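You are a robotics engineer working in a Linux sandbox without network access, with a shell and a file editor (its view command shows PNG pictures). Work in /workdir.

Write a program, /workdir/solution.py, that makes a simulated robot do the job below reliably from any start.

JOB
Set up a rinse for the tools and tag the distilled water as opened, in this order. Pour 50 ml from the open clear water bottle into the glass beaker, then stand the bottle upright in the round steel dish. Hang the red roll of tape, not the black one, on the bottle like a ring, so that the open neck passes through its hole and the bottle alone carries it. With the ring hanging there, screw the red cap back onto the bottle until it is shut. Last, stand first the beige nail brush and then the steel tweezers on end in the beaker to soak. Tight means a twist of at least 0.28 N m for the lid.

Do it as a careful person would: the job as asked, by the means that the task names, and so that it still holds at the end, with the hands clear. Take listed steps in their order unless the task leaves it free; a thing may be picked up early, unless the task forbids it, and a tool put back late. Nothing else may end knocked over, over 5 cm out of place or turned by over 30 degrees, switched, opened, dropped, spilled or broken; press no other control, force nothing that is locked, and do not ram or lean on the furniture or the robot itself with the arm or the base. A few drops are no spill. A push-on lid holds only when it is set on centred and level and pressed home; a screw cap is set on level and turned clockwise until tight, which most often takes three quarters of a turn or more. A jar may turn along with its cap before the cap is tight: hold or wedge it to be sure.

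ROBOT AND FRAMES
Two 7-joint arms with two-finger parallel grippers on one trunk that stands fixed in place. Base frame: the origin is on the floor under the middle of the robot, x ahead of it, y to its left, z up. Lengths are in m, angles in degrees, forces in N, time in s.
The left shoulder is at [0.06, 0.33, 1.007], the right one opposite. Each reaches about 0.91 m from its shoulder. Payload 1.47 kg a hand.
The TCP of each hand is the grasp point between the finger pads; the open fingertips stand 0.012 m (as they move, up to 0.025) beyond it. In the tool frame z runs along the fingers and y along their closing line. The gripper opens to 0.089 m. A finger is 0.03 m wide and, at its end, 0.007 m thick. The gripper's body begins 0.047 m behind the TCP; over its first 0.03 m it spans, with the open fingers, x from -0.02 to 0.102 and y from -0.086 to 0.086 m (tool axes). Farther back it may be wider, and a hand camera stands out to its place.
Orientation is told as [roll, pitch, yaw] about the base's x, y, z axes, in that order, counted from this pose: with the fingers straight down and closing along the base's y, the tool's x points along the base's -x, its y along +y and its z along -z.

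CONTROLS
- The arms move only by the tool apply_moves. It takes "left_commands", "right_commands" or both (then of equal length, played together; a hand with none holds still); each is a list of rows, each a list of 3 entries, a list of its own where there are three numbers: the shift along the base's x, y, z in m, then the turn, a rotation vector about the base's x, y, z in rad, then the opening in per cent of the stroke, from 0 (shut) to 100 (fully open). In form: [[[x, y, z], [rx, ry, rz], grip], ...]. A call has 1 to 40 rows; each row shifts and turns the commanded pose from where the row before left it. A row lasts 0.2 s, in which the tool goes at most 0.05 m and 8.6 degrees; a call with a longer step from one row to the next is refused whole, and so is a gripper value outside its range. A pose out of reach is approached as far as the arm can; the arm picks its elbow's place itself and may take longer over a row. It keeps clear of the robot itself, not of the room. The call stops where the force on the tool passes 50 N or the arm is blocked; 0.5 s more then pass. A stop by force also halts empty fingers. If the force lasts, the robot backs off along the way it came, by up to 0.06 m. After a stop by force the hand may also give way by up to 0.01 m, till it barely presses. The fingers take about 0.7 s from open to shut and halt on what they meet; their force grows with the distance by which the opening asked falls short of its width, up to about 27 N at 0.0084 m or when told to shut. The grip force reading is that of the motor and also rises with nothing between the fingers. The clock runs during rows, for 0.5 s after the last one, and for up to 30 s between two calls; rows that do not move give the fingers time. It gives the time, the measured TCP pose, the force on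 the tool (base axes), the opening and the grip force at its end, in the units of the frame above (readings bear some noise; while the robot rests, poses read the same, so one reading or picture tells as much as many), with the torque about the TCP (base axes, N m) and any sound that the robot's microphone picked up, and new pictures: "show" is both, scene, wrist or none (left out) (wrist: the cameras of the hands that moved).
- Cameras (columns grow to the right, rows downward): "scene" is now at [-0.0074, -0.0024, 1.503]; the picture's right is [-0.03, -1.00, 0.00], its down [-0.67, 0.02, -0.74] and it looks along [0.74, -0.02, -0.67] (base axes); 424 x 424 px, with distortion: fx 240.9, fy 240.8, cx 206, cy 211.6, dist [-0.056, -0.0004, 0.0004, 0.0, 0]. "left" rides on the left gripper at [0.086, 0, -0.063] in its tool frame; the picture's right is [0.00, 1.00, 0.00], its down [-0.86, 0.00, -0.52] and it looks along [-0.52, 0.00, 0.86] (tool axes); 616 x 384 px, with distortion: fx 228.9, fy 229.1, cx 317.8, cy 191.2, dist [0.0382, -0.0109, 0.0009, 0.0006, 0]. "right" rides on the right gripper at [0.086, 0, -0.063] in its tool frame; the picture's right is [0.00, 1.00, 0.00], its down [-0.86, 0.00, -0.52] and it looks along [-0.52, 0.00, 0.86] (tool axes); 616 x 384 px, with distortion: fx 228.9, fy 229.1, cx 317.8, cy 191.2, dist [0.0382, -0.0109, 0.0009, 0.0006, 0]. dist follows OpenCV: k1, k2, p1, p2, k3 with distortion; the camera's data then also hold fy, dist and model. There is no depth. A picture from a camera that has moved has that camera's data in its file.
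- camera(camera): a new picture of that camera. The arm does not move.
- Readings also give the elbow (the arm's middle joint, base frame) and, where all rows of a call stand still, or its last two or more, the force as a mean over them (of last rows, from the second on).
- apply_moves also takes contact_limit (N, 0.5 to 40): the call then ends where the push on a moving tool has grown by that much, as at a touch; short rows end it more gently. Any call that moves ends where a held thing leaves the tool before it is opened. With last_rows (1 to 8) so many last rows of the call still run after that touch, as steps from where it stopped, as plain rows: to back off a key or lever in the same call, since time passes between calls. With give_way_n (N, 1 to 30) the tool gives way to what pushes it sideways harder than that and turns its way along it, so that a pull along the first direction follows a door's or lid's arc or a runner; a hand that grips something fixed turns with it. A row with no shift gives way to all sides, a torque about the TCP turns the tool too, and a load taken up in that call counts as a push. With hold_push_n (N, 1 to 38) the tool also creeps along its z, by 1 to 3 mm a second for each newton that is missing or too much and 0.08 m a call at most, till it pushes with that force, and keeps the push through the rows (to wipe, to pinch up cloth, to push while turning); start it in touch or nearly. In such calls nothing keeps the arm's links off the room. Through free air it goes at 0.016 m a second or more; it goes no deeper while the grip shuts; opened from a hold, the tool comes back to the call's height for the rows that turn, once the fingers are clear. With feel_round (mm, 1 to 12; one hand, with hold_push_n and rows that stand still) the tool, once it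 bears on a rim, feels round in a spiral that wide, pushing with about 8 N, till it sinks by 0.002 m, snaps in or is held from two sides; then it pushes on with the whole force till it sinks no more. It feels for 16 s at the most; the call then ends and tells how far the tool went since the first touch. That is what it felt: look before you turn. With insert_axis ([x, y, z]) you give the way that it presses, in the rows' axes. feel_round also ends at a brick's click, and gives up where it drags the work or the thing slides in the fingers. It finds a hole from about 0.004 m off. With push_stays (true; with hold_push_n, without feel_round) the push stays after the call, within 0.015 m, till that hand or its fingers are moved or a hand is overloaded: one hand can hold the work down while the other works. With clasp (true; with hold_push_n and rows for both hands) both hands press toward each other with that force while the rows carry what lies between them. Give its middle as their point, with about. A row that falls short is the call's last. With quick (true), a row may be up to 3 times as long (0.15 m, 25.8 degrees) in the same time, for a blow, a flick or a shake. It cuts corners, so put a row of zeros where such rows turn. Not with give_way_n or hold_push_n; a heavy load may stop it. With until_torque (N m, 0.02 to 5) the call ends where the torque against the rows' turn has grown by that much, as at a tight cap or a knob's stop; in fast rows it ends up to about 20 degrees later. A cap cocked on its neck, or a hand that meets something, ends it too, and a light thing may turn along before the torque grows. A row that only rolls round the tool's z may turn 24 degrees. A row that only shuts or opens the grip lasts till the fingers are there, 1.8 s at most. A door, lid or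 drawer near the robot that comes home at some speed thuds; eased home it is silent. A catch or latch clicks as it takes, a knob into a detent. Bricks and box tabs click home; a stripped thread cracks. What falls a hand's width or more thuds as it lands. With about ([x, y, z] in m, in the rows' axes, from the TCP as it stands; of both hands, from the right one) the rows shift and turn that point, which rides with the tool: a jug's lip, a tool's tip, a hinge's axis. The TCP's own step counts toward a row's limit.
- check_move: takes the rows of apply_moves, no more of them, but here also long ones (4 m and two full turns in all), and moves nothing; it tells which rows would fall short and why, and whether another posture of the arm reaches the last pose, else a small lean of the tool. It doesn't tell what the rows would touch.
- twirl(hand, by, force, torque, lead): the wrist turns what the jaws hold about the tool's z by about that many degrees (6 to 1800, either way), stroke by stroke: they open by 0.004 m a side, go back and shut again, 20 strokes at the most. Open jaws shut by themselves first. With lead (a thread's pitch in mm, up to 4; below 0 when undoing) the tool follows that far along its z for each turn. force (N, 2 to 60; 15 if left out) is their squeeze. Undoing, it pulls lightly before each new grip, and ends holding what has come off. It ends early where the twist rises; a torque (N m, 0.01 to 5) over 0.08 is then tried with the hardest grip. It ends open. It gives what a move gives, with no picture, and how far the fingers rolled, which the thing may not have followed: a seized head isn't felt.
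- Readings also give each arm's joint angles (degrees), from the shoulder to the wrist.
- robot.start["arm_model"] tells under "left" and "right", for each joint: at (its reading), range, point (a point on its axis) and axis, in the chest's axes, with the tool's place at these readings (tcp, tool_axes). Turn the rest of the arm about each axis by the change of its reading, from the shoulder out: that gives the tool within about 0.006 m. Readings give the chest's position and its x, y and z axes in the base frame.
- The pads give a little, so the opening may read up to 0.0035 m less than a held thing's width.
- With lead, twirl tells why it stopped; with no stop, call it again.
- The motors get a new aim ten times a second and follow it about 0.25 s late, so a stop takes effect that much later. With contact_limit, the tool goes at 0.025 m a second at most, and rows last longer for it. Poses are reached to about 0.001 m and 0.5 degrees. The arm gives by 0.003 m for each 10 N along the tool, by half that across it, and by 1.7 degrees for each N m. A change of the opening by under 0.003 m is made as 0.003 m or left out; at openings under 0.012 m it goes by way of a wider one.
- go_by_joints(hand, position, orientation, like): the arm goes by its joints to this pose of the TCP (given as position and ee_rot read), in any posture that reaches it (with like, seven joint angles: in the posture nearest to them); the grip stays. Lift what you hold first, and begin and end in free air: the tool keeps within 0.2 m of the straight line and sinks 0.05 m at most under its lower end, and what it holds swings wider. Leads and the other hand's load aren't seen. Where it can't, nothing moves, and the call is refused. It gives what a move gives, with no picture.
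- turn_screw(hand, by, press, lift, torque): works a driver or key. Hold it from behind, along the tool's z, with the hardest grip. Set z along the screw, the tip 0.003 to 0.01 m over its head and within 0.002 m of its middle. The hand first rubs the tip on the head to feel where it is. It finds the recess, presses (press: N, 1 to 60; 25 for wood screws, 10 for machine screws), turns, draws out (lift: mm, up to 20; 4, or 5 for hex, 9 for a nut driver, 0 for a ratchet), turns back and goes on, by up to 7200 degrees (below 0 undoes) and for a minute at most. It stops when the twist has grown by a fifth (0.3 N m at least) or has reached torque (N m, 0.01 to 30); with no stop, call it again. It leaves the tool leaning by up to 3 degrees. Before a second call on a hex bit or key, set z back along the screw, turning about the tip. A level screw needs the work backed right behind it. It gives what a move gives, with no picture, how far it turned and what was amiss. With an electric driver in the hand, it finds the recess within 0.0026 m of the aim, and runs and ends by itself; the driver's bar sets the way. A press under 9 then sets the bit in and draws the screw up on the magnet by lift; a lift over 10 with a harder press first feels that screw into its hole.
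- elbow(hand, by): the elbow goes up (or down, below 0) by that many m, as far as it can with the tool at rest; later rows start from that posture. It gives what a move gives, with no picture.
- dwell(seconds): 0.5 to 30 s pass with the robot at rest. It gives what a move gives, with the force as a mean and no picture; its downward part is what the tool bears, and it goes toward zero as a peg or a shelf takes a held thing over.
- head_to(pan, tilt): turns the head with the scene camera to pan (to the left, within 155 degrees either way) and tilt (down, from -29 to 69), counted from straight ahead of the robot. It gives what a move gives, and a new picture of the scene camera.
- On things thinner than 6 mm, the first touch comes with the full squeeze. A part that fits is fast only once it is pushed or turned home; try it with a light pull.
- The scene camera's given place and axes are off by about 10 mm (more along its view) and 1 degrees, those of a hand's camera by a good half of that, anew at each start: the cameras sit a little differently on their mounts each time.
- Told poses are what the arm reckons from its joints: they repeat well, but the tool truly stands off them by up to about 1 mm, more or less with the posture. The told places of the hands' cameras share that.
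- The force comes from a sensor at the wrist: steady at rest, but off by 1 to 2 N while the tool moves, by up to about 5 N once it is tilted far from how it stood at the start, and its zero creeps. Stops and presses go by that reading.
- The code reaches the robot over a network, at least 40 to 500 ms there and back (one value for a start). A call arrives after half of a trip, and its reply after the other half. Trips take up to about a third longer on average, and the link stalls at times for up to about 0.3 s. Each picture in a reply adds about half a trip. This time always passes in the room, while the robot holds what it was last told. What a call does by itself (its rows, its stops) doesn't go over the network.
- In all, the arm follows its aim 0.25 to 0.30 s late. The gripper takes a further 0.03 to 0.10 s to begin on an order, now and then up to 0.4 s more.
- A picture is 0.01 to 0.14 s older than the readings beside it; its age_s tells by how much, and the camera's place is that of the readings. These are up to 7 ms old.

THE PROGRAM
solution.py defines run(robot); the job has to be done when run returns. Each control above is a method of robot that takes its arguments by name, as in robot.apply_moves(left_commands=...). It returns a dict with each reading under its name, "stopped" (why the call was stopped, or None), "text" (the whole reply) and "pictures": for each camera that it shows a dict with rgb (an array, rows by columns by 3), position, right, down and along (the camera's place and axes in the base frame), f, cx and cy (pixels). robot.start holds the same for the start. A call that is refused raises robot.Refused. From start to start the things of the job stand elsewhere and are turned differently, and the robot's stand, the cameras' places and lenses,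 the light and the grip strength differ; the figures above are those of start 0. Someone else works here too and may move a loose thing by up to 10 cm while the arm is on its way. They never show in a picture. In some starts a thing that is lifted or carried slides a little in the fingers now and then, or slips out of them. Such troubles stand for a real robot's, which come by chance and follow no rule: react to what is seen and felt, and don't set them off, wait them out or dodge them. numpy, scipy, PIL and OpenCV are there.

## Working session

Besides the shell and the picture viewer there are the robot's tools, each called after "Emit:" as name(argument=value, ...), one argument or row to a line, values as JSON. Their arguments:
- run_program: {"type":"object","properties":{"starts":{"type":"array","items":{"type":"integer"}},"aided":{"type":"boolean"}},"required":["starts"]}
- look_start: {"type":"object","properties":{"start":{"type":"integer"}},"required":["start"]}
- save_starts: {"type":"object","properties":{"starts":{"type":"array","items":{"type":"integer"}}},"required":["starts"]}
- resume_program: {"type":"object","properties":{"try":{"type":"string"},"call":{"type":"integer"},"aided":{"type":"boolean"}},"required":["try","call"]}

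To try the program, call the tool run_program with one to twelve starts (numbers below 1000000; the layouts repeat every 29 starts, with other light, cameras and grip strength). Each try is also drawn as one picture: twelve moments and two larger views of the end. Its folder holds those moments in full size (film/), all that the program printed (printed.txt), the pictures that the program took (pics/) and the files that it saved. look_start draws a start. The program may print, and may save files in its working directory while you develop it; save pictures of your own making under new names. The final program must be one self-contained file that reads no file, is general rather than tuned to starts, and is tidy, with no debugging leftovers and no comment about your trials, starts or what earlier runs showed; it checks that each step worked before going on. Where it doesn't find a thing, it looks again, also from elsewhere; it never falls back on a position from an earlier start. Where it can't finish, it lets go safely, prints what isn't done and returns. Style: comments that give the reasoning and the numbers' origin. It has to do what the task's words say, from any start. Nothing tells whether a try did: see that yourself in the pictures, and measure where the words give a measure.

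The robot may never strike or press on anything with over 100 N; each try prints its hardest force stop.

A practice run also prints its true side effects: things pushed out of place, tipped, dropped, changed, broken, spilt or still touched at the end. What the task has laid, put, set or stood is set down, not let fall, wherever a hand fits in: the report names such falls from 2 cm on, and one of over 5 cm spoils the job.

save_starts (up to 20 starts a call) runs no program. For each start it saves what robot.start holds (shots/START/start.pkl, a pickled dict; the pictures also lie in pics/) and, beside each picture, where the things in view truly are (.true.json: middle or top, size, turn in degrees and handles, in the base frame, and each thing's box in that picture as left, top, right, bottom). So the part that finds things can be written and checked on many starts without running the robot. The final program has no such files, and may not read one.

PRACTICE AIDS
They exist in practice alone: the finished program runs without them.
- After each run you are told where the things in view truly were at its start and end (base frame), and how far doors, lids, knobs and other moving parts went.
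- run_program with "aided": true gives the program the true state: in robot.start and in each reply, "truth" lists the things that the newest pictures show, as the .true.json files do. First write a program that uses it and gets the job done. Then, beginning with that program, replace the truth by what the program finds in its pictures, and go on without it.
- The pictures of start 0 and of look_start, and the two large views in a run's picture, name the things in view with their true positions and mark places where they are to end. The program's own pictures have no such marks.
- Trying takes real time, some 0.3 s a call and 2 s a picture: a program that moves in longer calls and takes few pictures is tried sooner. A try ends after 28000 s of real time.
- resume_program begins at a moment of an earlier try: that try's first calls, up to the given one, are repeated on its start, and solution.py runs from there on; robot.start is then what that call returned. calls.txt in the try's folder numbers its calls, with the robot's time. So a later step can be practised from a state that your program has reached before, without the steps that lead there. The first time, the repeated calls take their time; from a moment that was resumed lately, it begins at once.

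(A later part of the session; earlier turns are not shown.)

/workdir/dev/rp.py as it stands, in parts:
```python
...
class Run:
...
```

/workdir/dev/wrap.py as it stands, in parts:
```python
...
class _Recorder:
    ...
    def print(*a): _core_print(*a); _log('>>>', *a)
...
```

Emit:
run_program(
  starts=[300,301,302,303],
)

```text
start 300: the program ran to its end; ended at 400 s after 270 calls; force stops 0; side effects: tape on the floor; tape was dropped, not set down; picture: runs/025_start300/film.png
truly, at the start (base frame, m): distilled water bottle middle [0.645, -0.04, 0.871], turned -133.0 degrees; lab beaker middle [0.686, -0.255, 0.797], turned 112.0 degrees; parts dish top [0.615, 0.17, 0.764], turned -90.0 degrees; insulating tape middle [0.513, 0.524, 0.759], turned -163.0 degrees; nail brush middle [0.501, -0.362, 0.767], turned 159.0 degrees; beaker top [0.685, -0.253, 0.754], turned 112.0 degrees; tweezers middle [0.483, -0.114, 0.754], turned -100.0 degrees
truly, at the end (base frame, m): distilled water bottle middle [0.617, 0.172, 0.885], turned -128.0 degrees; lab beaker middle [0.686, -0.255, 0.797], turned 112.0 degrees; parts dish top [0.615, 0.17, 0.764], turned -90.0 degrees; insulating tape middle [0.371, 0.259, 0.009], turned 127.0 degrees; nail brush middle [0.501, -0.362, 0.767], turned 159.0 degrees; beaker top [0.685, -0.253, 0.754], turned 112.0 degrees; tweezers middle [0.483, -0.114, 0.754], turned -100.0 degrees; insulating tape middle [0.575, 0.41, 0.759], turned -90.0 degrees; soldering iron middle [0.773, 0.372, 0.788], turned -90.0 degrees; rechargeable battery middle [0.748, -0.456, 0.757], turned -81.0 degrees; rechargeable battery middle [0.741, -0.534, 0.757], turned -76.0 degrees; first charger bay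 spring middle [0.796, -0.364, 0.784], slid to -0.0 (shut 0.0, open 0.004); rechargeable battery middle [0.762, -0.495, 0.757], turned -98.0 degrees; iron stand middle [0.772, 0.367, 0.773], turned -90.0 degrees; rechargeable battery middle [0.756, -0.573, 0.757], turned -101.0 degrees; temperature dial middle [0.838, 0.516, 0.781], turned to 0.0 degrees (shut 0.0, open 270.0)
truly, parts that move: soldering station switch turns from 0 (shut) to 44 (open) degrees: -0 at the start, -0 to -0 on the way, -0 at the end; temperature dial turns from 0 (shut) to 270 (open) degrees: 0 at the start, 0 to 0 on the way, 0 at the end; copy socket jaw slides from 0 (shut) to 5 (open) mm: 0 at the start, 0 to 0 on the way, 0 at the end; write button slides from 0 (shut) to 3 (open) mm: -0 at the start, -0 to -0 on the way, -0 at the end; tester dial turns from 0 (shut) to 180 (open) degrees: 0 at the start, 0 to 0 on the way, 0 at the end; fume fan switch turns from 0 (shut) to 44 (open) degrees: -0 at the start, -0 to -0 on the way, -0 at the end; second charger bay spring slides from 0 (shut) to 4 (open) mm: -0 at the start, -0 to -0 on the way, -0 at the end; check button slides from 0 (shut) to 3 (open) mm: -0 at the start, -0 to -0 on the way, -0 at the end
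poured 53 ml
hang the red tape on the bottle: the red tape slipped out of the fingers
hang the red tape on the bottle: found no red tape anywhere
hang the red tape on the bottle: found no red tape anywhere
hang the red tape on the bottle: found no red tape anywhere
hang the red tape on the bottle: found no red tape anywhere
hang the red tape on the bottle: found no red tape anywhere
hang the red tape on the bottle: found no red tape anywhere
not done: hang the red tape on the bottle; screw the cap on; stand the nail brush in the beaker; stand the tweezers in the beaker

start 301: the program ran to its end; ended at 466 s after 205 calls; force stops 0; side effects: none; picture: runs/025_start301/film.png
truly, at the start (base frame, m): distilled water bottle middle [0.637, 0.005, 0.871], turned 38.0 degrees; lab beaker middle [0.71, -0.276, 0.797], turned 122.0 degrees; parts dish top [0.665, 0.22, 0.764], turned -90.0 degrees; insulating tape middle [0.526, 0.463, 0.759], turned 78.0 degrees; nail brush middle [0.612, -0.347, 0.767], turned -85.0 degrees; beaker top [0.709, -0.274, 0.754], turned 122.0 degrees; tweezers middle [0.621, -0.142, 0.754], turned -90.0 degrees; lid middle [0.57, 0.12, 0.761], turned -90.0 degrees
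truly, at the end (base frame, m): distilled water bottle middle [0.668, 0.221, 0.885], turned 45.0 degrees; lab beaker middle [0.71, -0.276, 0.797], turned 122.0 degrees; parts dish top [0.665, 0.22, 0.764], turned -90.0 degrees; insulating tape middle [0.667, 0.22, 0.976], turned 0.0 degrees; nail brush middle [0.714, -0.282, 0.801], turned -61.0 degrees; beaker top [0.709, -0.274, 0.754], turned 122.0 degrees; tweezers middle [0.689, -0.271, 0.809], turned 67.0 degrees; lid middle [0.668, 0.221, 1.0], turned 25.0 degrees; insulating tape middle [0.625, 0.46, 0.759], turned -90.0 degrees; soldering iron middle [0.823, 0.422, 0.788], turned -90.0 degrees; steel parts dish middle [0.665, 0.22, 0.771], turned -90.0 degrees; rechargeable battery middle [0.791, -0.484, 0.757], turned -76.0 degrees; rechargeable battery middle [0.798, -0.406, 0.757], turned -81.0 degrees; rechargeable battery middle [0.812, -0.445, 0.757], turned -98.0 degrees; rechargeable battery middle [0.806, -0.523, 0.757], turned -101.0 degrees; iron stand middle [0.822, 0.417, 0.773], turned -90.0 degrees
truly, parts that move: soldering station switch turns from 0 (shut) to 44 (open) degrees: -0 at the start, -0 to -0 on the way, -0 at the end; copy socket jaw slides from 0 (shut) to 5 (open) mm: 0 at the start, 0 to 0 on the way, 0 at the end; tester dial turns from 0 (shut) to 180 (open) degrees: 0 at the start, 0 to 0 on the way, 0 at the end; tester bay spring slides from 0 (shut) to 4 (open) mm: -0 at the start, -0 to -0 on the way, -0 at the end; check button slides from 0 (shut) to 3 (open) mm: -0 at the start, -0 to -0 on the way, -0 at the end; copy socket lever turns from 0 (shut) to 80 (open) degrees: 0 at the start, 0 to 0 on the way, 0 at the end; write button slides from 0 (shut) to 3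 (open) mm: -0 at the start, -0 to -0 on the way, -0 at the end; first charger bay spring slides from 0 (shut) to 4 (open) mm: -0 at the start, -0 to -0 on the way, -0 at the end
poured 51 ml
done

start 302: the program ran to its end; ended at 431 s after 205 calls; force stops 0; side effects: none; picture: runs/025_start302/film.png
truly, at the start (base frame, m): distilled water bottle middle [0.626, 0.013, 0.871], turned -165.0 degrees; lab beaker middle [0.688, -0.101, 0.797], turned -8.0 degrees; parts dish top [0.665, 0.27, 0.764], turned -90.0 degrees; insulating tape middle [0.638, 0.423, 0.759], turned 56.0 degrees; nail brush middle [0.525, -0.089, 0.767], turned 72.0 degrees; beaker top [0.69, -0.101, 0.754], turned -8.0 degrees; tweezers middle [0.562, -0.231, 0.754], turned 94.0 degrees
truly, at the end (base frame, m): distilled water bottle middle [0.667, 0.267, 0.885], turned -164.0 degrees; lab beaker middle [0.688, -0.101, 0.797], turned -8.0 degrees; parts dish top [0.665, 0.27, 0.764], turned -90.0 degrees; insulating tape middle [0.666, 0.267, 0.975], turned 76.0 degrees; nail brush middle [0.696, -0.103, 0.801], turned 128.0 degrees; beaker top [0.69, -0.101, 0.754], turned -8.0 degrees; tweezers middle [0.674, -0.121, 0.814], turned 100.0 degrees; lid middle [0.667, 0.267, 1.0], turned 168.0 degrees; insulating tape middle [0.625, 0.51, 0.759], turned -90.0 degrees; steel parts dish middle [0.665, 0.27, 0.771], turned -90.0 degrees; soldering iron middle [0.823, 0.472, 0.788], turned -90.0 degrees; rechargeable battery middle [0.791, -0.434, 0.757], turned -76.0 degrees; rechargeable battery middle [0.806, -0.473, 0.757], turned -101.0 degrees; rechargeable battery middle [0.798, -0.356, 0.757], turned -81.0 degrees; rechargeable battery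 middle [0.812, -0.395, 0.757], turned -98.0 degrees; iron stand middle [0.822, 0.467, 0.773], turned -90.0 degrees
truly, parts that move: tester bay spring slides from 0 (shut) to 4 (open) mm: -0 at the start, -0 to -0 on the way, -0 at the end; tester dial turns from 0 (shut) to 180 (open) degrees: 0 at the start, 0 to 0 on the way, 0 at the end; copy socket jaw slides from 0 (shut) to 5 (open) mm: 0 at the start, 0 to 0 on the way, 0 at the end; write button slides from 0 (shut) to 3 (open) mm: -0 at the start, -0 to -0 on the way, -0 at the end; copy socket lever turns from 0 (shut) to 80 (open) degrees: 0 at the start, 0 to 0 on the way, 0 at the end; check button slides from 0 (shut) to 3 (open) mm: -0 at the start, -0 to -0 on the way, -0 at the end; fume fan switch turns from 0 (shut) to 44 (open) degrees: -0 at the start, -0 to -0 on the way, -0 at the end; soldering station switch turns from 0 (shut) to 44 (open) degrees: -0 at the start, -0 to -0 on the way, -0 at the end
poured 51 ml
done

start 303: the program ran to its end; ended at 383 s after 196 calls; force stops 0; side effects: none; picture: runs/025_start303/film.png
truly, at the start (base frame, m): distilled water bottle middle [0.71, 0.019, 0.871], turned 171.0 degrees; lab beaker middle [0.678, -0.155, 0.797], turned 162.0 degrees; parts dish top [0.665, 0.22, 0.764], turned -90.0 degrees; insulating tape middle [0.576, 0.344, 0.759], turned -79.0 degrees; nail brush middle [0.584, -0.398, 0.767], turned -17.0 degrees; beaker top [0.676, -0.154, 0.754], turned 162.0 degrees; tweezers middle [0.581, -0.123, 0.754], turned -81.0 degrees
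truly, at the end (base frame, m): distilled water bottle middle [0.666, 0.22, 0.885], turned -167.0 degrees; lab beaker middle [0.678, -0.155, 0.797], turned 162.0 degrees; parts dish top [0.665, 0.22, 0.764], turned -90.0 degrees; insulating tape middle [0.666, 0.22, 0.975], turned -77.0 degrees; nail brush middle [0.678, -0.144, 0.801], turned -112.0 degrees; beaker top [0.676, -0.154, 0.754], turned 162.0 degrees; tweezers middle [0.67, -0.179, 0.814], turned 60.0 degrees; lid middle [0.666, 0.22, 1.0], turned 157.0 degrees; insulating tape middle [0.625, 0.46, 0.759], turned -90.0 degrees; soldering iron middle [0.822, 0.422, 0.788], turned -90.0 degrees; rechargeable battery middle [0.791, -0.484, 0.757], turned -76.0 degrees; steel parts dish middle [0.665, 0.22, 0.771], turned -90.0 degrees; rechargeable battery middle [0.798, -0.406, 0.757], turned -81.0 degrees; rechargeable battery middle [0.812, -0.445, 0.757], turned -98.0 degrees; rechargeable battery middle [0.806, -0.523, 0.757], turned -101.0 degrees; iron stand middle [0.822, 0.418, 0.773], turned -90.0 degrees
truly, parts that move: soldering station switch turns from 0 (shut) to 44 (open) degrees: -0 at the start, -0 to -0 on the way, -0 at the end; copy socket jaw slides from 0 (shut) to 5 (open) mm: 0 at the start, 0 to 0 on the way, 0 at the end; tester dial turns from 0 (shut) to 180 (open) degrees: 0 at the start, 0 to 0 on the way, 0 at the end; first charger bay spring slides from 0 (shut) to 4 (open) mm: -0 at the start, -0 to -0 on the way, -0 at the end; check button slides from 0 (shut) to 3 (open) mm: -0 at the start, -0 to -0 on the way, -0 at the end; write button slides from 0 (shut) to 3 (open) mm: -0 at the start, -0 to -0 on the way, -0 at the end; copy socket lever turns from 0 (shut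) to 80 (open) degrees: 0 at the start, 0 to 0 on the way, 0 at the end; tester bay spring slides from 0 (shut) to 4 (open) mm: -0 at the start, -0 to -0 on the way, -0 at the end
poured 50 ml
done
```

```bash
cd /workdir; grep -n 'hang_tape' runs/025_start300/log.txt | head -30 | cut -c1-230; for s in 300 301 302 303; do echo == $s; grep '~~' runs/025_start$s/log.txt | tr '\n' ';' | sed 's/   ~~ //g'; echo; done
```

```text
393:107 0.0 persist/hang_tape/take/reach_for/close_in/park/go/can_reach 
394:108 196.4 persist/hang_tape/take/reach_for/close_in/park/go/move r (560.8,-440.3,1100.9) x^90.2 w88.9 F[0.0,0.3,-0.4] q[40,13,-61,86,12,87,-151]
395:109 0.0 persist/hang_tape/take/reach_for/close_in/go/can_reach 
396:110 200.7 persist/hang_tape/take/reach_for/close_in/go/move l (513.8,524.3,904.9) x^89.9 w88.9 F[0.3,-0.3,0.2] q[29,15,-56,117,15,56,-124]
397:111 0.0 persist/hang_tape/take/reach_for/close_in/look left
399:112 203.0 persist/hang_tape/take/reach_for/close_in/move l (511.7,523.3,810.2) x^89.9 w88.9 F[0.3,-0.3,0.1] q[21,24,-46,122,26,43,-132]
400:113 0.0 persist/hang_tape/take/reach_for/close_in/look left
402:114 205.8 persist/hang_tape/take/reach_for/close_in/touch l (512.7,524.0,775.9) x^90.3 w88.9 F[0.4,-0.2,0.2] q[19,30,-43,122,32,40,-135]
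403:115 207.8 persist/hang_tape/take/lift/seize/move l (512.8,523.9,776.2) x^90.4 w60.5 F[0.6,-0.3,0.1] q[20,30,-43,122,32,40,-135]
404:116 209.5 persist/hang_tape/take/lift/back_out/move l (512.3,523.5,830.9) x^90.4 w60.5 F[0.5,-0.3,-0.5] q[24,22,-49,122,23,45,-130]
405:117 0.0 persist/hang_tape/take/lift/look left
409:118 0.0 persist/hang_tape/bring_to_neck/go/can_reach 
410:119 215.9 persist/hang_tape/bring_to_neck/go/move l (646.1,255.4,1012.5) x^90.3 w0.0 F[0.1,-0.4,-0.6] q[39,29,-44,78,20,80,-94] STOP stopped in row 20 (left hand): the held thing left the tool; the commanded pose is now the me
413:121 0.0 persist/hang_tape/take/reach_for/close_in/where/watch/go/can_reach 
414:122 219.9 persist/hang_tape/take/reach_for/close_in/where/watch/go/move l (638.0,267.1,996.5) x^65.3 w88.9 F[-0.5,-0.7,0.0] q[38,16,-44,102,38,61,-81]
415:123 0.0 persist/hang_tape/take/reach_for/close_in/where/watch/look left
418:124 0.0 persist/hang_tape/take/reach_for/close_in/where/watch/go/can_reach 
419:125 222.8 persist/hang_tape/take/reach_for/close_in/where/watch/go/move l (599.5,347.1,996.1) x^64.8 w88.9 F[-0.7,-0.2,-0.9] q[24,21,-44,93,38,83,-118]
420:126 0.0 persist/hang_tape/take/reach_for/close_in/where/watch/look left
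423:127 0.0 persist/hang_tape/take/reach_for/close_in/where/watch/go/can_reach 
424:128 226.8 persist/hang_tape/take/reach_for/close_in/where/watch/go/move l (595.6,132.7,1076.7) x^65.0 w88.9 F[-0.3,-1.4,0.7] q[51,-1,-32,108,6,48,-14]
425:129 0.0 persist/hang_tape/take/reach_for/close_in/where/watch/look left
428:130 0.0 persist/hang_tape/take/reach_for/close_in/where/watch/go/can_reach 
429:131 231.2 persist/hang_tape/take/reach_for/close_in/where/watch/go/move l (587.1,543.3,995.4) x^64.8 w88.9 F[-0.2,-1.1,0.9] q[24,15,-58,106,42,60,-83]
430:132 0.0 persist/hang_tape/take/reach_for/close_in/where/watch/look left
432:133 0.0 persist/hang_tape/take/reach_for/close_in/where/park/go/can_reach 
433:134 234.1 persist/hang_tape/take/reach_for/close_in/where/park/go/move l (559.5,440.3,1100.8) x^64.9 w88.9 F[-0.5,-0.7,0.3] q[29,4,-54,96,28,80,-90]
434:135 0.0 persist/hang_tape/take/reach_for/close_in/where/watch/go/can_reach 
435:136 239.3 persist/hang_tape/take/reach_for/close_in/where/watch/go/move r (585.6,-73.9,996.1) x^65.0 w88.9 F[-0.2,-0.7,0.3] q[68,8,-41,113,-10,39,35]
436:137 0.0 persist/hang_tape/take/reach_for/close_in/where/watch/look right
== 300
gauge None;weighed 0.0: 0.0 -> 0.0;run 0.0 + 2.5 -> 2.9 onset 91.92 err None;gauge None;weighed 3.6: 1.8 -> 1.9;run 1.9 + 2.5 -> 4.5 onset 92.08 err None;gauge 3.9;weighed 5.4: 5.3 -> 5.3;run 5.3 + 35.8 -> 41.3 onset 91.97 err -1.405491900491823;gauge 43.1;weighed 43.9: 44.5 -> 44.5;run 44.5 + 4.4 -> 48.9 onset 91.92 err -1.405491900491823;gauge 47.0;weighed 43.6: 48.4 -> 48.4;run 48.4 + 1.3 -> 51.1 onset 91.94 err -1.405491900491823;gauge 51.3;
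== 301
gauge None;weighed 0.0: 0.0 -> 0.0;run 0.0 + 2.5 -> 2.8 onset 91.76 err None;gauge None;weighed -0.9: 1.2 -> 0.8;run 0.8 + 2.5 -> 5.2 onset 91.99 err None;gauge -0.8;weighed -4.5: 4.6 -> 4.6;run 4.6 + 36.3 -> 34.1 onset 92.00 err -5.4030230190211;gauge 33.5;weighed 38.4: 38.9 -> 38.9;run 38.9 + 8.9 -> 48.1 onset 91.88 err -5.4030230190211;gauge 41.0;weighed 46.7: 46.4 -> 46.4;run 46.4 + 2.9 -> 50.1 onset 91.91 err -5.4030230190211;gauge 46.1;
== 302
gauge None;weighed 0.0: 0.0 -> 0.0;run 0.0 + 2.5 -> 3.4 onset 92.07 err None;gauge None;weighed 0.5: 2.0 -> 1.7;run 1.7 + 2.5 -> 5.6 onset 92.33 err None;gauge 12.2;weighed 6.8: 8.8 -> 8.8;run 8.8 + 33.0 -> 43.3 onset 92.05 err 3.47993093073255;gauge 44.7;weighed 35.1: 41.2 -> 41.2;run 41.2 + 7.0 -> 48.7 onset 92.10 err 3.47993093073255;gauge 51.0;weighed 46.6: 47.5 -> 47.5;run 47.5 + 2.0 -> 48.2 onset 92.12 err 3.47993093073255;gauge 54.9;
== 303
gauge None;weighed 0.0: 0.0 -> 0.0;run 0.0 + 2.5 -> 3.5 onset 91.70 err None;gauge None;weighed 0.6: 2.2 -> 1.8;run 1.8 + 2.5 -> 5.0 onset 91.97 err None;gauge 3.1;weighed 2.8: 5.3 -> 5.3;run 5.3 + 35.8 -> 36.1 onset 91.91 err -2.20328762667558;gauge 45.4;weighed 48.1: 47.6 -> 47.6;run 47.6 + 2.0 -> 49.5 onset 91.65 err -2.20328762667558;gauge 47.3;
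```

```bash
cd /workdir && sed -n 404,412p runs/025_start300/log.txt | cut -c1-420; cd dev; cat rp.py; python3 - <<'E'
from rp import *
R=Run('025_start300')
n,a,r=R.calls[119]
print(n,len(a['left_commands'])); print(r['text'][:900])
p=np.array(R.calls[116][2]['left_position'])
for i,row in enumerate(a['left_commands']):
    p=p+row[0]; print(i+1,p.round(3).tolist(),np.degrees(row[1]).round(1))
E
```

```text
116 209.5 persist/hang_tape/take/lift/back_out/move l (512.3,523.5,830.9) x^90.4 w60.5 F[0.5,-0.3,-0.5] q[24,22,-49,122,23,45,-130]
117 0.0 persist/hang_tape/take/lift/look left
      fit red tape 1.00 at (512.0,523.3,814.2) lean 0.1 d(-0.0,-0.0,0.0)
      fit red tape 1.00 at (511.9,522.5,815.0) lean 0.1 d(-0.1,-0.8,0.8)
      fit red tape 1.00 at (511.9,522.6,815.0) lean 0.2 d(-0.1,-0.7,0.8)
118 0.0 persist/hang_tape/bring_to_neck/go/can_reach 
119 215.9 persist/hang_tape/bring_to_neck/go/move l (646.1,255.4,1012.5) x^90.3 w0.0 F[0.1,-0.4,-0.6] q[39,29,-44,78,20,80,-94] STOP stopped in row 20 (left hand): the held thing left the tool; the commanded pose is now the measured one heard: thud
>>> hang the red tape on the bottle: the red tape slipped out of the fingers
120 217.1 persist/recover/release/move l (646.0,255.5,1012.7) x^90.2 w20.0 F[0.4,-0.1,0.0] q[39,29,-44,78,20,80,-94] heard: thud, thud
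from core import *
class Run:
    def __init__(s,d):
        s.d=d=d if d.startswith('/') else '/workdir/runs/'+d; s.calls=pickle.load(open(d+'/calls.pkl','rb')); s.eyes={h:Eye() for h in HANDS}; s.state=[]; cur={}
        for n,a,r in s.calls:
            if isinstance(r,dict): cur={**cur,**r}
            s.state.append(cur)
        try: cal=pickle.load(open(d+'/cal.pkl','rb'))
        except FileNotFoundError:
            V=[s.view(i,h) for i in range(5) for h in HANDS]; calibrate(V); learn_wood(V); cal={h:(e.mount,e.wood) for h,e in s.eyes.items()}; pickle.dump(cal,open(d+'/cal.pkl','wb'))
        for h in HANDS: s.eyes[h].mount,s.eyes[h].wood=cal[h]
    def file(s,i,h):
        idx=[j for j,c in enumerate(s.calls) if isinstance(c[2],dict) and h in (c[2].get('pictures') or {})]
        F=sorted(glob.glob(f'{s.d}/pics/*_{h}.png')); assert len(F)==len(idx),(len(F),len(idx)); return F[idx.index(i)]
    def pic(s,i,h): return dict(s.calls[i][2]['pictures'][h],rgb=cv2.imread(s.file(i,h))[...,::-1].copy())
    def view(s,i,h=None):
        h=h or s.calls[i][1]['camera']; r=s.state[i]
        return View(s.pic(i,h),s.eyes[h],pose(r[h+'_position'],from_angles(r[h+'_ee_rot'])),r[h+'_gripper_width'])
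    def looks(s): return [i for i,c in enumerate(s.calls) if c[0]=='camera']
    def truth(s,i,k):
        tt=[t for t in tr(s.calls[i][2]) if t['name']==NAMES[k] and not(k is TAPE and t['yaw']==-90.0)]
        return tt[0] if tt else None
    def place(s,i,k):
        t=s.truth(i,k)
        if t is None: return None
        if k in (BEAKER,DISH): return pose([*t['top'][:2],BENCH])
        return pose(np.array(t['centre'])-[0,0,t['size'][2]/2],turn(UP,t['yaw']*k.long))
def whos(R):
    log=open(R.d+'/log.txt').read().split('\n'); return {int(l.split()[0]):l.split()[2] for l in log if l[:1].isdigit() and len(l.split())>2}
apply_moves 22
t: 215.9
left_position: [0.6461, 0.2554, 1.0125]
left_ee_rot: [0.0, -0.3, 90.0]
left_ft_force: [0.1, -0.4, -0.6]
left_torque: [0.05, 0.01, 0.01]
left_gripper_width: 0.0
left_finger_force: 22.7
left_joint angles: [39.2, 29.1, -44.0, 78.4, 19.7, 80.3, -94.4]
left_elbow: [0.219, 0.2479, 1.245]
right_position: [0.5605, -0.4396, 1.1006]
right_ee_rot: [0.1, -0.3, -49.9]
right_ft_force: [0.3, 0.1, 0.0]
right_torque: [-0.01, 0.02, 0.0]
right_gripper_width: 0.0889
right_finger_force: 0.0
right_joint angles: [40.3, 12.9, -60.7, 86.3, 11.2, 87.1, -150.5]
right_elbow: [0.1589, -0.3059, 1.2869]
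left joints allow a turn about the tool's z of: [90.0, -290.0]
chest position: [0.0002, 0.0, 1.0069]
chest axes: [[1.0, 0.0001, -0.0002], [-0.0001, 1.0, 0.0], [0.0002, 0.0, 1.0]]
head pan, tilt: [6.5, 47.2]
heard: thud
stopped in row 20 (left hand): the held thing left the tool; the commanded pose is now the m
1 [0.523, 0.515, 0.831] [-0. -0. -0.]
2 [0.545, 0.498, 0.831] [-0. -0. -0.]
3 [0.566, 0.48, 0.831] [-0. -0. -0.]
4 [0.588, 0.463, 0.831] [-0. -0. -0.]
5 [0.609, 0.446, 0.831] [-0. -0. -0.]
6 [0.631, 0.429, 0.831] [-0. -0. -0.]
7 [0.652, 0.412, 0.831] [-0. -0. -0.]
8 [0.674, 0.394, 0.831] [-0. -0. -0.]
9 [0.696, 0.377, 0.831] [-0. -0. -0.]
10 [0.717, 0.36, 0.831] [-0. -0. -0.]
11 [0.728, 0.351, 0.831] [-0. -0. -0.]
12 [0.722, 0.345, 0.843] [0. 0. 0.]
13 [0.711, 0.332, 0.867] [0. 0. 0.]
14 [0.7, 0.319, 0.891] [0. 0. 0.]
15 [0.689, 0.306, 0.915] [0. 0. 0.]
16 [0.678, 0.294, 0.94] [0. 0. 0.]
17 [0.667, 0.281, 0.964] [0. 0. 0.]
18 [0.656, 0.268, 0.988] [0. 0. 0.]
19 [0.645, 0.255, 1.012] [0. 0. 0.]
20 [0.634, 0.242, 1.036] [0. 0. 0.]
21 [0.623, 0.229, 1.06] [0. 0. 0.]
22 [0.618, 0.223, 1.072] [0. 0. 0.]
```

View /workdir/runs/025_start300/film.png

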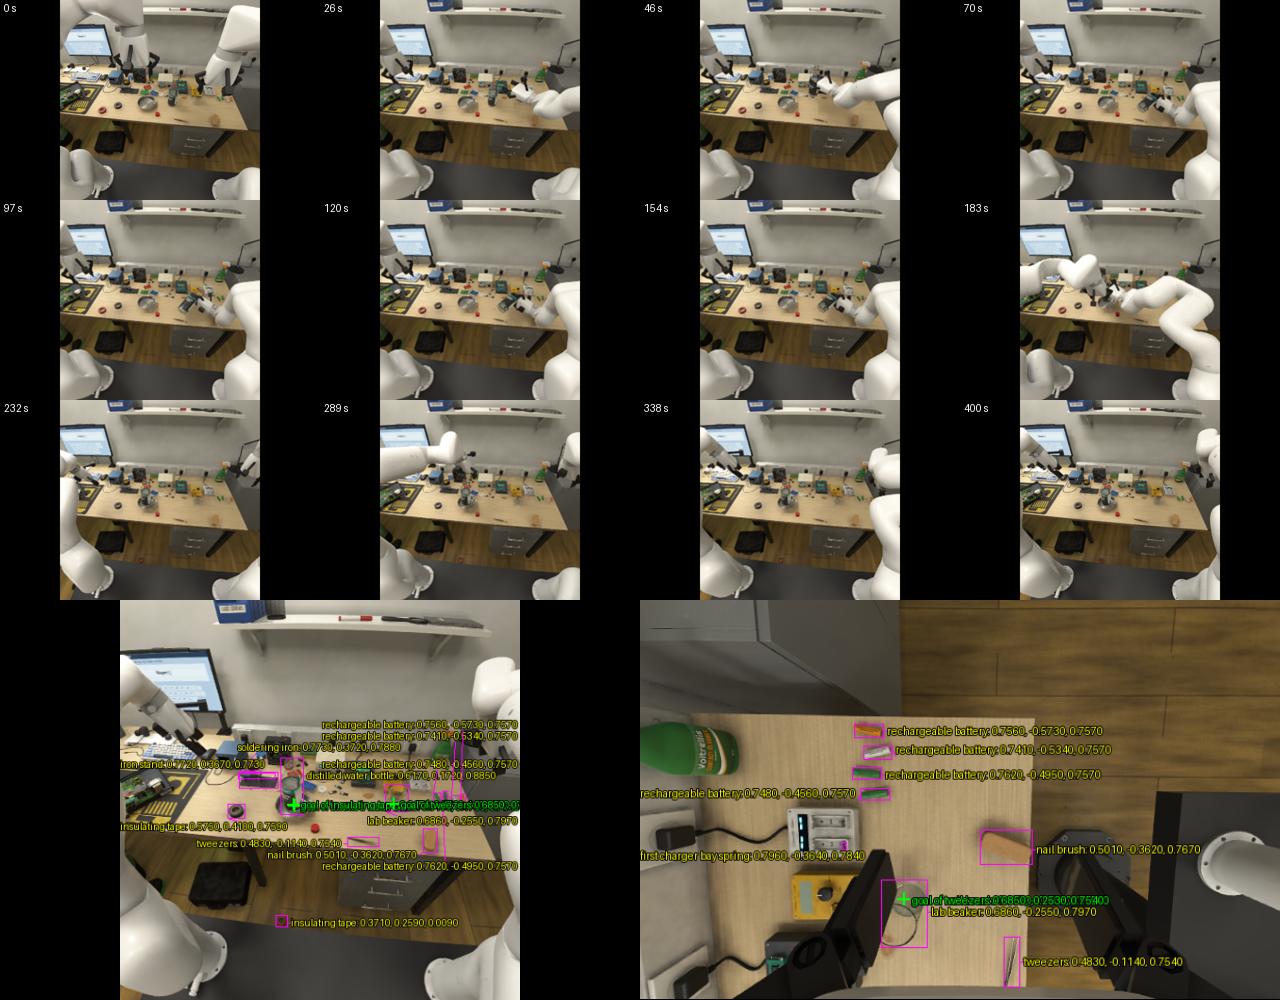

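```bash
cd /workdir && cat src/d_arm.py
```

```text
# ------------------------------------------------------------------------------- the arm model
# Bodies are sets of spheres (x, y, z, radius); obstacles are upright columns (x, y, radius, top).

NO_SPHERES = np.zeros((0, 4))
PALM = np.array([[0, y, -0.073, 0.026] for y in (-0.026, 0, 0.026)]
                + [[0, y, -0.115, 0.035] for y in (-0.015, 0.015)]
                + [[0, 0, z, 0.045] for z in (-0.16, -0.21, -0.26)]
                + [[0.09, 0, -0.08, 0.027], [0.06, 0, -0.11, 0.012],      # the camera on its stalk
                   [-0.042, 0, -0.108, 0.026]])                           # the box opposite it
POSTS = np.array([[-0.03, 0, 0.08, 1.6], [0.06, 0.33, 0.06, 1.07], [0.06, -0.33, 0.06, 1.07]])
CLUTTER = 0.03               # the small things that lie about near the job are lower than this
HIGH = 1.12                  # a TCP up here carries the tools well over everything


def finger_spheres(width):
    tip, inner = tip_reach(width), width / 2
    one = np.array([[x, inner + 0.0035, tip - 0.004, 0.004] for x in (-0.011, 0.011)]
                   + [[x, inner + 0.0065, tip - 0.022, 0.007] for x in (-0.009, 0.009)]
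                   + [[0, inner + 0.008, tip - 0.048, 0.014],
                      [0, 0.048 + 0.337 * width, tip - 0.083, 0.012]])
    return np.vstack([one, one * [1, -1, 1, 1]])


def placed(frames, spheres):
    """Spheres given in a frame's own axes, for one frame or a stack of them."""
    centres = spheres[:, :3] @ np.swapaxes(frames[..., :3, :3], -1, -2) + frames[..., None, :3, 3]
    return np.concatenate([centres, np.broadcast_to(spheres[:, 3:], centres.shape[:-1] + (1,))], -1)


def column_gap(spheres, columns):
    if not len(columns) or not spheres.shape[-2]:
        return np.ones(spheres.shape[:-2])
    s = spheres[..., None, :]
    out = np.hypot(s[..., 0] - columns[:, 0], s[..., 1] - columns[:, 1]) - columns[:, 2]
    over = s[..., 2] - columns[:, 3]
    gap = np.where((out > 0) & (over > 0), np.hypot(out, over), np.maximum(out, over))
    return (gap - s[..., 3]).min((-1, -2))


def sphere_gap(spheres, others):
    squares = ((spheres[..., :3] ** 2).sum(-1)[..., None] + (others[:, :3] ** 2).sum(-1)
               - 2 * spheres[..., :3] @ others[:, :3].T)
    return (np.sqrt(np.maximum(squares, 0)) - spheres[..., 3:] - others[:, 3]).min((-1, -2))


class Arm:
    """Forward and inverse kinematics, for many postures at once."""

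    def __init__(self, start, name):
        model = start['arm_model'][name]
        chest = pose(start['chest position'], np.array(start['chest axes']).T)
        self.at = np.radians(model['at'])
        self.points = apply(chest, np.array(model['point']))
        self.axes = unit(np.array(model['axis']) @ chest[:3, :3].T)
        self.tool = chest @ pose(
            model['tcp'], Rotation.from_matrix(np.array(model['tool_axes']).T).as_matrix())
        self.twists = np.zeros((7, 4, 4))
        for twist, axis, point in zip(self.twists, self.axes, self.points):
            twist[:3, :3] = np.cross(np.eye(3), axis)
            twist[:3, 3] = -np.cross(axis, point)
        # The elbow is straight at 23 degrees, and folds the arm onto itself beyond about 160.
        limits = np.array(model['range'], float) + [3, -3]
        limits[3], limits[5, 1] = (28, 162), 150
        self.low, self.high = np.radians(limits).T
        # Beyond these, the shoulder is turned over or the wrist is bent backward.
        limits[0, 0], limits[2, 1], limits[5, 0] = -45, 45, 0
        self.easy = np.radians(limits).T

    def forward(self, q):
        """The tool's pose, and each joint's point and axis."""
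        frame, points, axes = np.eye(4), [], []
        for twist, point, axis, angle in zip(self.twists, self.points, self.axes, (q - self.at).T):
            angle = angle[:, None, None]
            frame = frame @ (np.eye(4) + np.sin(angle) * twist + (1 - np.cos(angle)) * (twist @ twist))
            points.append(frame[:, :3, :3] @ point + frame[:, :3, 3])
            axes.append(frame[:, :3, :3] @ axis)
        return frame @ self.tool, np.stack(points, 1), np.stack(axes, 1)

    def solve(self, targets, q, steps):
        """Damped least-norm steps toward the targets, which is how the rows move the arm too."""
        free = np.ones(q.shape)
        for step in range(steps + 1):
            tool, points, axes = self.forward(q)
            spin = 0.5 * np.cross(tool[:, :3, :3], targets[:, :3, :3], axis=1).sum(2)
            error = np.c_[targets[:, :3, 3] - tool[:, :3, 3], 0.3 * spin]
            reached = np.linalg.norm(error, axis=1) < 0.001
            if step == steps or (step and reached.all()):
                return q, reached & (np.einsum('nij,nij->n', tool[:, :3, :3], targets[:, :3, :3]) > 2)
            slopes = np.concatenate([np.cross(axes, tool[:, None, :3, 3] - points), 0.3 * axes], 2)
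            slopes *= free[..., None]
            change = (slopes @ np.linalg.solve(np.swapaxes(slopes, 1, 2) @ slopes + 1e-4 * np.eye(6),
                                               error[..., None]))[..., 0]
            change /= np.maximum(1, abs(change).max(1, keepdims=True) / 0.5)
            # A joint that has run into its limit sits the next step out.
            q, wanted = np.clip(q + change, self.low, self.high), q + change
            free = np.where(q == wanted, 1.0, 0.02)

    def links(self, q):
        """Spheres over the upper arm, the elbow, the forearm and the wrist."""
        points = self.forward(q.reshape(-1, 7))[1]
        shoulder, elbow, wrist = points[:, 0], points[:, 3], points[:, 5]
        centres = [(shoulder + elbow) / 2] + [elbow + s * (wrist - elbow) for s in np.linspace(0, 1, 5)]
        radii = np.broadcast_to([[0.06], [0.07], [0.06], [0.06], [0.06], [0.055]], (len(points), 6, 1))
        return np.concatenate([np.stack(centres, 1), radii], 2).reshape(*q.shape[:-1], 6, 4)


# ------------------------------------------------------------------------------ planning moves

CHANCE = np.random.default_rng(0)    # each plan draws anew, so that a second one differs from the first


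@dataclass
class Leg:
    """A straight move to a pose. `near` names the things that the hand is meant to come up to."""
    tool: np.ndarray
    width: float
    load: np.ndarray = None  # spheres in tool axes
    near: tuple = ()


@dataclass
class Option:
    """One way of doing something: its legs, how much it is disliked, and the caller's note."""
    legs: list
    cost: float = 0.0
    note: object = None


@dataclass
class Way:
    """How to get to an option's first pose: by rows through `via`, or by way of a new posture."""
    cost: float
    option: Option
    via: list = None
    posture: np.ndarray = None


def between(a, b, step=0.035, degrees=14):
    """Poses along the straight move from a to b, without a itself."""
    shift, spin = difference(a, b)
    count = int(np.ceil(max(np.linalg.norm(shift) / step,
                            np.degrees(np.linalg.norm(spin)) / degrees, 1e-6)))
    shares = np.arange(1, count + 1)[:, None] / count
    poses = np.tile(np.eye(4), (count, 1, 1))
    poses[:, :3, :3] = Rotation.from_rotvec(shares * spin).as_matrix() @ a[:3, :3]
    poses[:, :3, 3] = a[:3, 3] + shares * shift
    return poses


def tightness(gap, had=1.0):
    """The cost of passing this closely: none beyond 3 cm, and ruled out under 2 mm.

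    An arm that `had` little room to begin with may move on, only not closer still.
    """
    gap = gap + max(0.03 - had, 0) * (gap > had - 0.001)
    return np.where(gap < 0.002, np.inf, 2 * np.clip(1 - gap / 0.03, 0, 1) ** 2)


class Planner:
    """Weighs moves of one arm against the bench, the things on it and the other arm."""

    def __init__(self, arm, other_arm, columns, corner, loose):
        self.arm, self.other_arm, self.columns = arm, other_arm, columns
        self.corner = corner     # where the bench's front edge meets its right one
        self.loose = loose       # the spheres of a load that could be picked up again after a fall

    def columns_but(self, near=()):
        return np.vstack([NO_SPHERES] + [c for kind, c in self.columns.items() if kind not in near])

    def bench_gap(self, spheres):
        out = self.corner[0] - spheres[..., 0]
        over = spheres[..., 2] - BENCH - CLUTTER
        gap = np.where((out > 0) & (over > 0), np.hypot(out, over), np.maximum(out, over))
        return (gap - spheres[..., 3]).min(-1)

    def hand_gap(self, poses, leg):
        """How much room the hand and its load have at each pose."""
        tips = np.vstack([finger_spheres(leg.width), NO_SPHERES if leg.load is None else leg.load])
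        body = placed(poses, np.vstack([PALM, tips]))
        low = body[..., :len(PALM), :] if leg.near else body
        return np.min([column_gap(body, self.columns_but(leg.near)), self.bench_gap(low) + 0.01,
                       column_gap(body, POSTS), sphere_gap(body, self.other_arm) - 0.005], 0)

    def link_gap(self, q):
        links = self.arm.links(q)
        return np.min([column_gap(links, self.columns_but()), self.bench_gap(links),
                       column_gap(links[..., :4, :], POSTS[:1]), column_gap(links[..., 4:, :], POSTS),
                       sphere_gap(links, self.other_arm) - 0.01], 0) - 0.005

    def blindness(self, eye, point):
        """The cost of looking past the other arm, or past a thing that is not the one looked at."""
        line = np.c_[eye + np.linspace(0, 1, 15)[:, None] * (point - eye), np.zeros(15)]
        columns = self.columns_but()
        columns = columns[np.linalg.norm(columns[:, :2] - point[:2], axis=1) > 0.05]
        return 2 * ramp(-min(sphere_gap(line, self.other_arm), column_gap(line, columns)), -0.04, 0.02)

    def peril(self, poses):
        """The cost of carrying the load along the poses: by how far it would fall if it slipped.

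        It bounces about as far as its top has fallen, which near an edge means the floor.
        """
        if not len(self.loose):
            return 0.0
        load = placed(poses, self.loose)
        top = (load[..., 2] + load[..., 3]).max(-1) - BENCH
        inside = (load[..., :2].mean(-2) - self.corner).min(-1)
        return 0.3 * (top + BENCH * ramp(1.5 * top - inside, 0.05, 0.25)).sum()

    def low_roads(self, here, tool):
        """Ways toward a pose that keep the load low, and perhaps level, until it is nearly there."""
        if not len(self.loose):
            return []
        now, then = placed(here, self.loose), placed(tool, self.loose)
        low = max((now[:, 2] - now[:, 3]).min(), BENCH + CLUTTER + 0.015)
        climb, roads = (then[:, 2] - then[:, 3]).min() - low, []
        *_, z, w = Rotation.from_matrix(tool[:3, :3] @ here[:3, :3].T).as_quat()
        level = turn(UP, 2 * np.degrees(np.arctan2(z, w))) @ here[:3, :3]      # the turn's level part
        middle = self.loose[:, :3].mean(0)
        for aside in (-60, 0, 60) if climb > 0.04 else ():
            foot = shifted(tool, climb * (0.7 * heading(bearing(here[:3, 3] - tool[:3, 3]) + aside) - UP))
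            roads += [[foot], [at_height(pose(apply(foot, middle) - level @ middle, level), here[2, 3]), foot]]
        return roads

    def path(self, start, legs):
        """The poses along the legs, and the least room that the hand has on the way."""
        poses, gap = [start[None]], 1.0
        for leg in legs:
            poses.append(between(poses[-1][-1], leg.tool))
            gap = min(gap, self.hand_gap(poses[-1], leg).min())
        return np.concatenate(poses), gap

    def follow(self, paths, q, had=1.0):
        """Follow each path from its posture. Returns the costs and the last postures."""
        length = max(map(len, paths))
        poses = np.stack([path[np.minimum(np.arange(length), len(path) - 1)] for path in paths])
        postures, cost = [q], np.zeros(len(q))
        for k in range(1, length):
            live = np.isfinite(cost) & (k < np.array([len(path) for path in paths]))
            q = q.copy()
            if live.any():
                q[live], reached = self.arm.solve(poses[live, k], q[live], 7)
                cost[live] += np.where(reached, 0, np.inf)
            postures.append(q)
        postures = np.stack(postures, 1)
        live = np.isfinite(cost)
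        if live.any():
            way = postures[live]
            margin = np.degrees(np.minimum(way - self.arm.low, self.arm.high - way)[:, 1:].min((1, 2)))
            jump = np.degrees(abs(np.diff(way, axis=1)).max((1, 2)))     # large near a singularity
            odd = np.maximum(self.arm.easy[0] - way, way - self.arm.easy[1]).max(1).clip(0, 0.5).sum(1)
            cost[live] += (np.clip(1 - margin / 20, 0, 1) ** 2 + np.clip(jump / 20 - 1, 0, None) + 2 * odd
                           + tightness(self.link_gap(way).min(1), had))
        return cost, q

    def gate(self, tool):
        """A pose high over the given one, and near enough for the wrist to get up there."""
        high = at_height(tool, max(tool[2, 3], HIGH))
        wrist = backed(high, 0.247)[:3, 3] - self.arm.points[0]
        room = np.sqrt(max(0.6 ** 2 - wrist[2] ** 2, 0.09))
        return shifted(high, -unit(wrist * [1, 1, 0]) * max(np.hypot(*wrist[:2]) - room, 0))

    def stretch(self, option):
        """The cost of having the wrist near the end of its reach."""
        wrists = np.array([backed(leg.tool, 0.247)[:3, 3] for leg in option.legs])
        far = np.linalg.norm(wrists - self.arm.points[0], axis=1).max()
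        return np.inf if far > 0.76 else 10 * max(far - 0.62, 0)

    def shortlist(self, options, count=20):
        """The options that leave the hand the most room, each with its cost."""
        rated = [(option.cost + self.stretch(option) + tightness(gap) + self.peril(poses), option)
                 for option in options for poses, gap in [self.path(option.legs[0].tool, option.legs)]]
        rated = sorted((r for r in rated if np.isfinite(r[0])), key=lambda r: r[0])
        return rated[:count]

    def by_rows(self, here, q, rated):
        """Ways that keep the arm's posture."""
        ways, paths = [], []
        for cost, option in rated:
            entry = option.legs[0]
            rest = self.path(entry.tool, option.legs[1:])[0][1:]
            had = self.hand_gap(here[None], Leg(here, entry.width, entry.load))[0]
            rise = shifted(here, max(entry.tool[2, 3] - here[2, 3], 0.05) * UP)
            for extra, via in ((0, []), (0.15, [rise]), (0.15, [self.gate(entry.tool)]),
                               (0.3, [self.gate(here), self.gate(entry.tool)]),
                               (0.4, [rise, self.gate(here), self.gate(entry.tool)]),
                               *((0, road) for road in self.low_roads(here, entry.tool))):
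                poses, gap = self.path(here, [Leg(tool, entry.width, entry.load)
                                              for tool in via + [entry.tool]])
                extra += tightness(gap, had) + self.peril(poses)
                if np.isfinite(extra):
                    paths.append(np.concatenate([poses, rest]))
                    ways.append(Way(cost + extra + 0.01 * len(paths[-1]), option, via=via))
        if ways:
            costs, _ = self.follow(paths, np.tile(q, (len(ways), 1)), self.link_gap(q))
            for way, cost in zip(ways, costs):
                way.cost += cost
        return [way for way in ways if np.isfinite(way.cost)]

    def by_joints(self, here, q, rated, seeds=28):
        """Ways that begin with a swing into a new posture, high over the option's first pose."""
        starts = []
        for cost, option in rated:
            entry = option.legs[0]
            gate = self.gate(entry.tool)
            poses, gap = self.path(gate, [Leg(gate, entry.width, entry.load)] + option.legs)
            if gap >= 0.002:
                peril = self.peril(self.path(here, [replace(entry, tool=tool) for tool in
                                                    (self.gate(here), gate, entry.tool)])[0])
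                starts.append((cost + peril + 0.01 * len(poses), option, poses))
        if not starts:
            return []
        index = np.repeat(np.arange(len(starts)), seeds)
        guesses = CHANCE.uniform(*self.arm.easy, (len(index), 7))
        postures, reached = self.arm.solve(np.stack([starts[i][2][0] for i in index]), guesses, 25)
        reached &= postures[:, 5] > -0.35        # go_by_joints shuns a wrist that is bent far backward
        index, postures = index[reached], postures[reached]
        if not len(index):
            return []
        costs, ends = self.follow([starts[i][2] for i in index], postures)
        elbow_height = self.arm.links(ends)[:, 1, 2]
        costs += 0.5 + 0.12 * abs(postures - q).max(1) + 3 * np.clip(1.1 - elbow_height, 0, None)
        return [Way(starts[i][0] + cost, starts[i][1], posture=posture)
                for i, cost, posture in zip(index, costs, postures)
                if np.isfinite(cost) and abs(posture - q).max() > 0.3]

    def joint_route(self, start, goal, leg):
        """Postures from one to the other, by way of a third where the direct swing is not clear.

        Each swing also meets go_by_joints' own bounds, so that it has no reason to go round.
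        """
        spread = np.linspace(0.1, 1, 150)[:, None] * CHANCE.normal(size=(150, 7))
        middles = np.clip((start + goal) / 2 + spread, self.arm.low + 0.1, self.arm.high - 0.1)
        shares = np.linspace(0, 1, 13)[:, None]

        def roomy(gap, least):
            """A swing that begins with less room than this has to gain it quickly."""
            return (gap > np.minimum(least, gap[:, :1] - 0.01 + 0.12 * shares.T)).all(1)

        def clear(a, b):
            q = a[:, None] + shares * (b - a)[:, None]
            poses = self.arm.forward(q.reshape(-1, 7))[0].reshape(*q.shape[:2], 4, 4)
            p = poses[..., :3, 3]
            line = p[:, :1] + shares * (p[:, -1:] - p[:, :1])
            return ((np.linalg.norm(p - line, axis=2).max(1) < 0.19)
                    & (p[..., 2].min(1) > np.minimum(p[:, 0, 2], p[:, -1, 2]) - 0.045)
                    & roomy(self.hand_gap(poses, leg), 0.03) & roomy(self.link_gap(q), 0.01))

        if clear(start[None], goal[None])[0]:
            return [goal]
        good = clear(np.tile(start, (150, 1)), middles) & clear(middles, np.tile(goal, (150, 1)))
        return [middles[np.argmax(good)], goal] if good.any() else None
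```

```bash
cd /workdir; ls runs | tr '\n' ' '; grep -l "slipped" runs/*/printed.txt
```

```text
003_start0 004_start0 005_start0 005_start16 005_start27 006_start29 006_start30 006_start31 006_start32 006_start33 006_start34 006_start35 006_start36 006_start37 006_start38 006_start39 006_start40 007_start0 007_start29 007_start58 007_start87 008_start0 008_start29 008_start58 008_start87 009_start0 010_start101 010_start109 010_start113 010_start116 011_start205 011_start206 011_start207 011_start208 012_start203 012_start204 012_start205 012_start206 013_start207 013_start208 013_start209 013_start210 013_start211 013_start212 013_start213 013_start214 014_start210 015_start210 016_start210 017_start215 017_start217 017_start218 017_start219 018_start220 018_start221 018_start222 018_start223 018_start224 018_start225 018_start226 018_start227 019_start228 019_start229 019_start230 019_start231 019_start244 019_start245 019_start246 019_start247 020_start248 020_start249 020_start250 020_start251 020_start252 020_start253 020_start254 020_start257 021_start258 021_start259 021_start260 021_start261 022_start1 022_start2 022_start3 022_start4 023_start10 023_start11 023_start3 023_start5 023_start6 023_start7 023_start8 023_start9 024_start12 024_start13 024_start14 024_start15 025_start300 025_start301 025_start302 025_start303 runs/012_start204/printed.txt
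runs/013_start207/printed.txt
runs/013_start210/printed.txt
runs/018_start220/printed.txt
runs/018_start221/printed.txt
runs/018_start223/printed.txt
runs/018_start224/printed.txt
runs/018_start225/printed.txt
runs/018_start226/printed.txt
runs/018_start227/printed.txt
runs/019_start229/printed.txt
runs/019_start230/printed.txt
runs/019_start231/printed.txt
runs/019_start244/printed.txt
runs/019_start245/printed.txt
runs/019_start246/printed.txt
runs/019_start247/printed.txt
runs/021_start258/printed.txt
runs/021_start260/printed.txt
runs/025_start300/printed.txt
```

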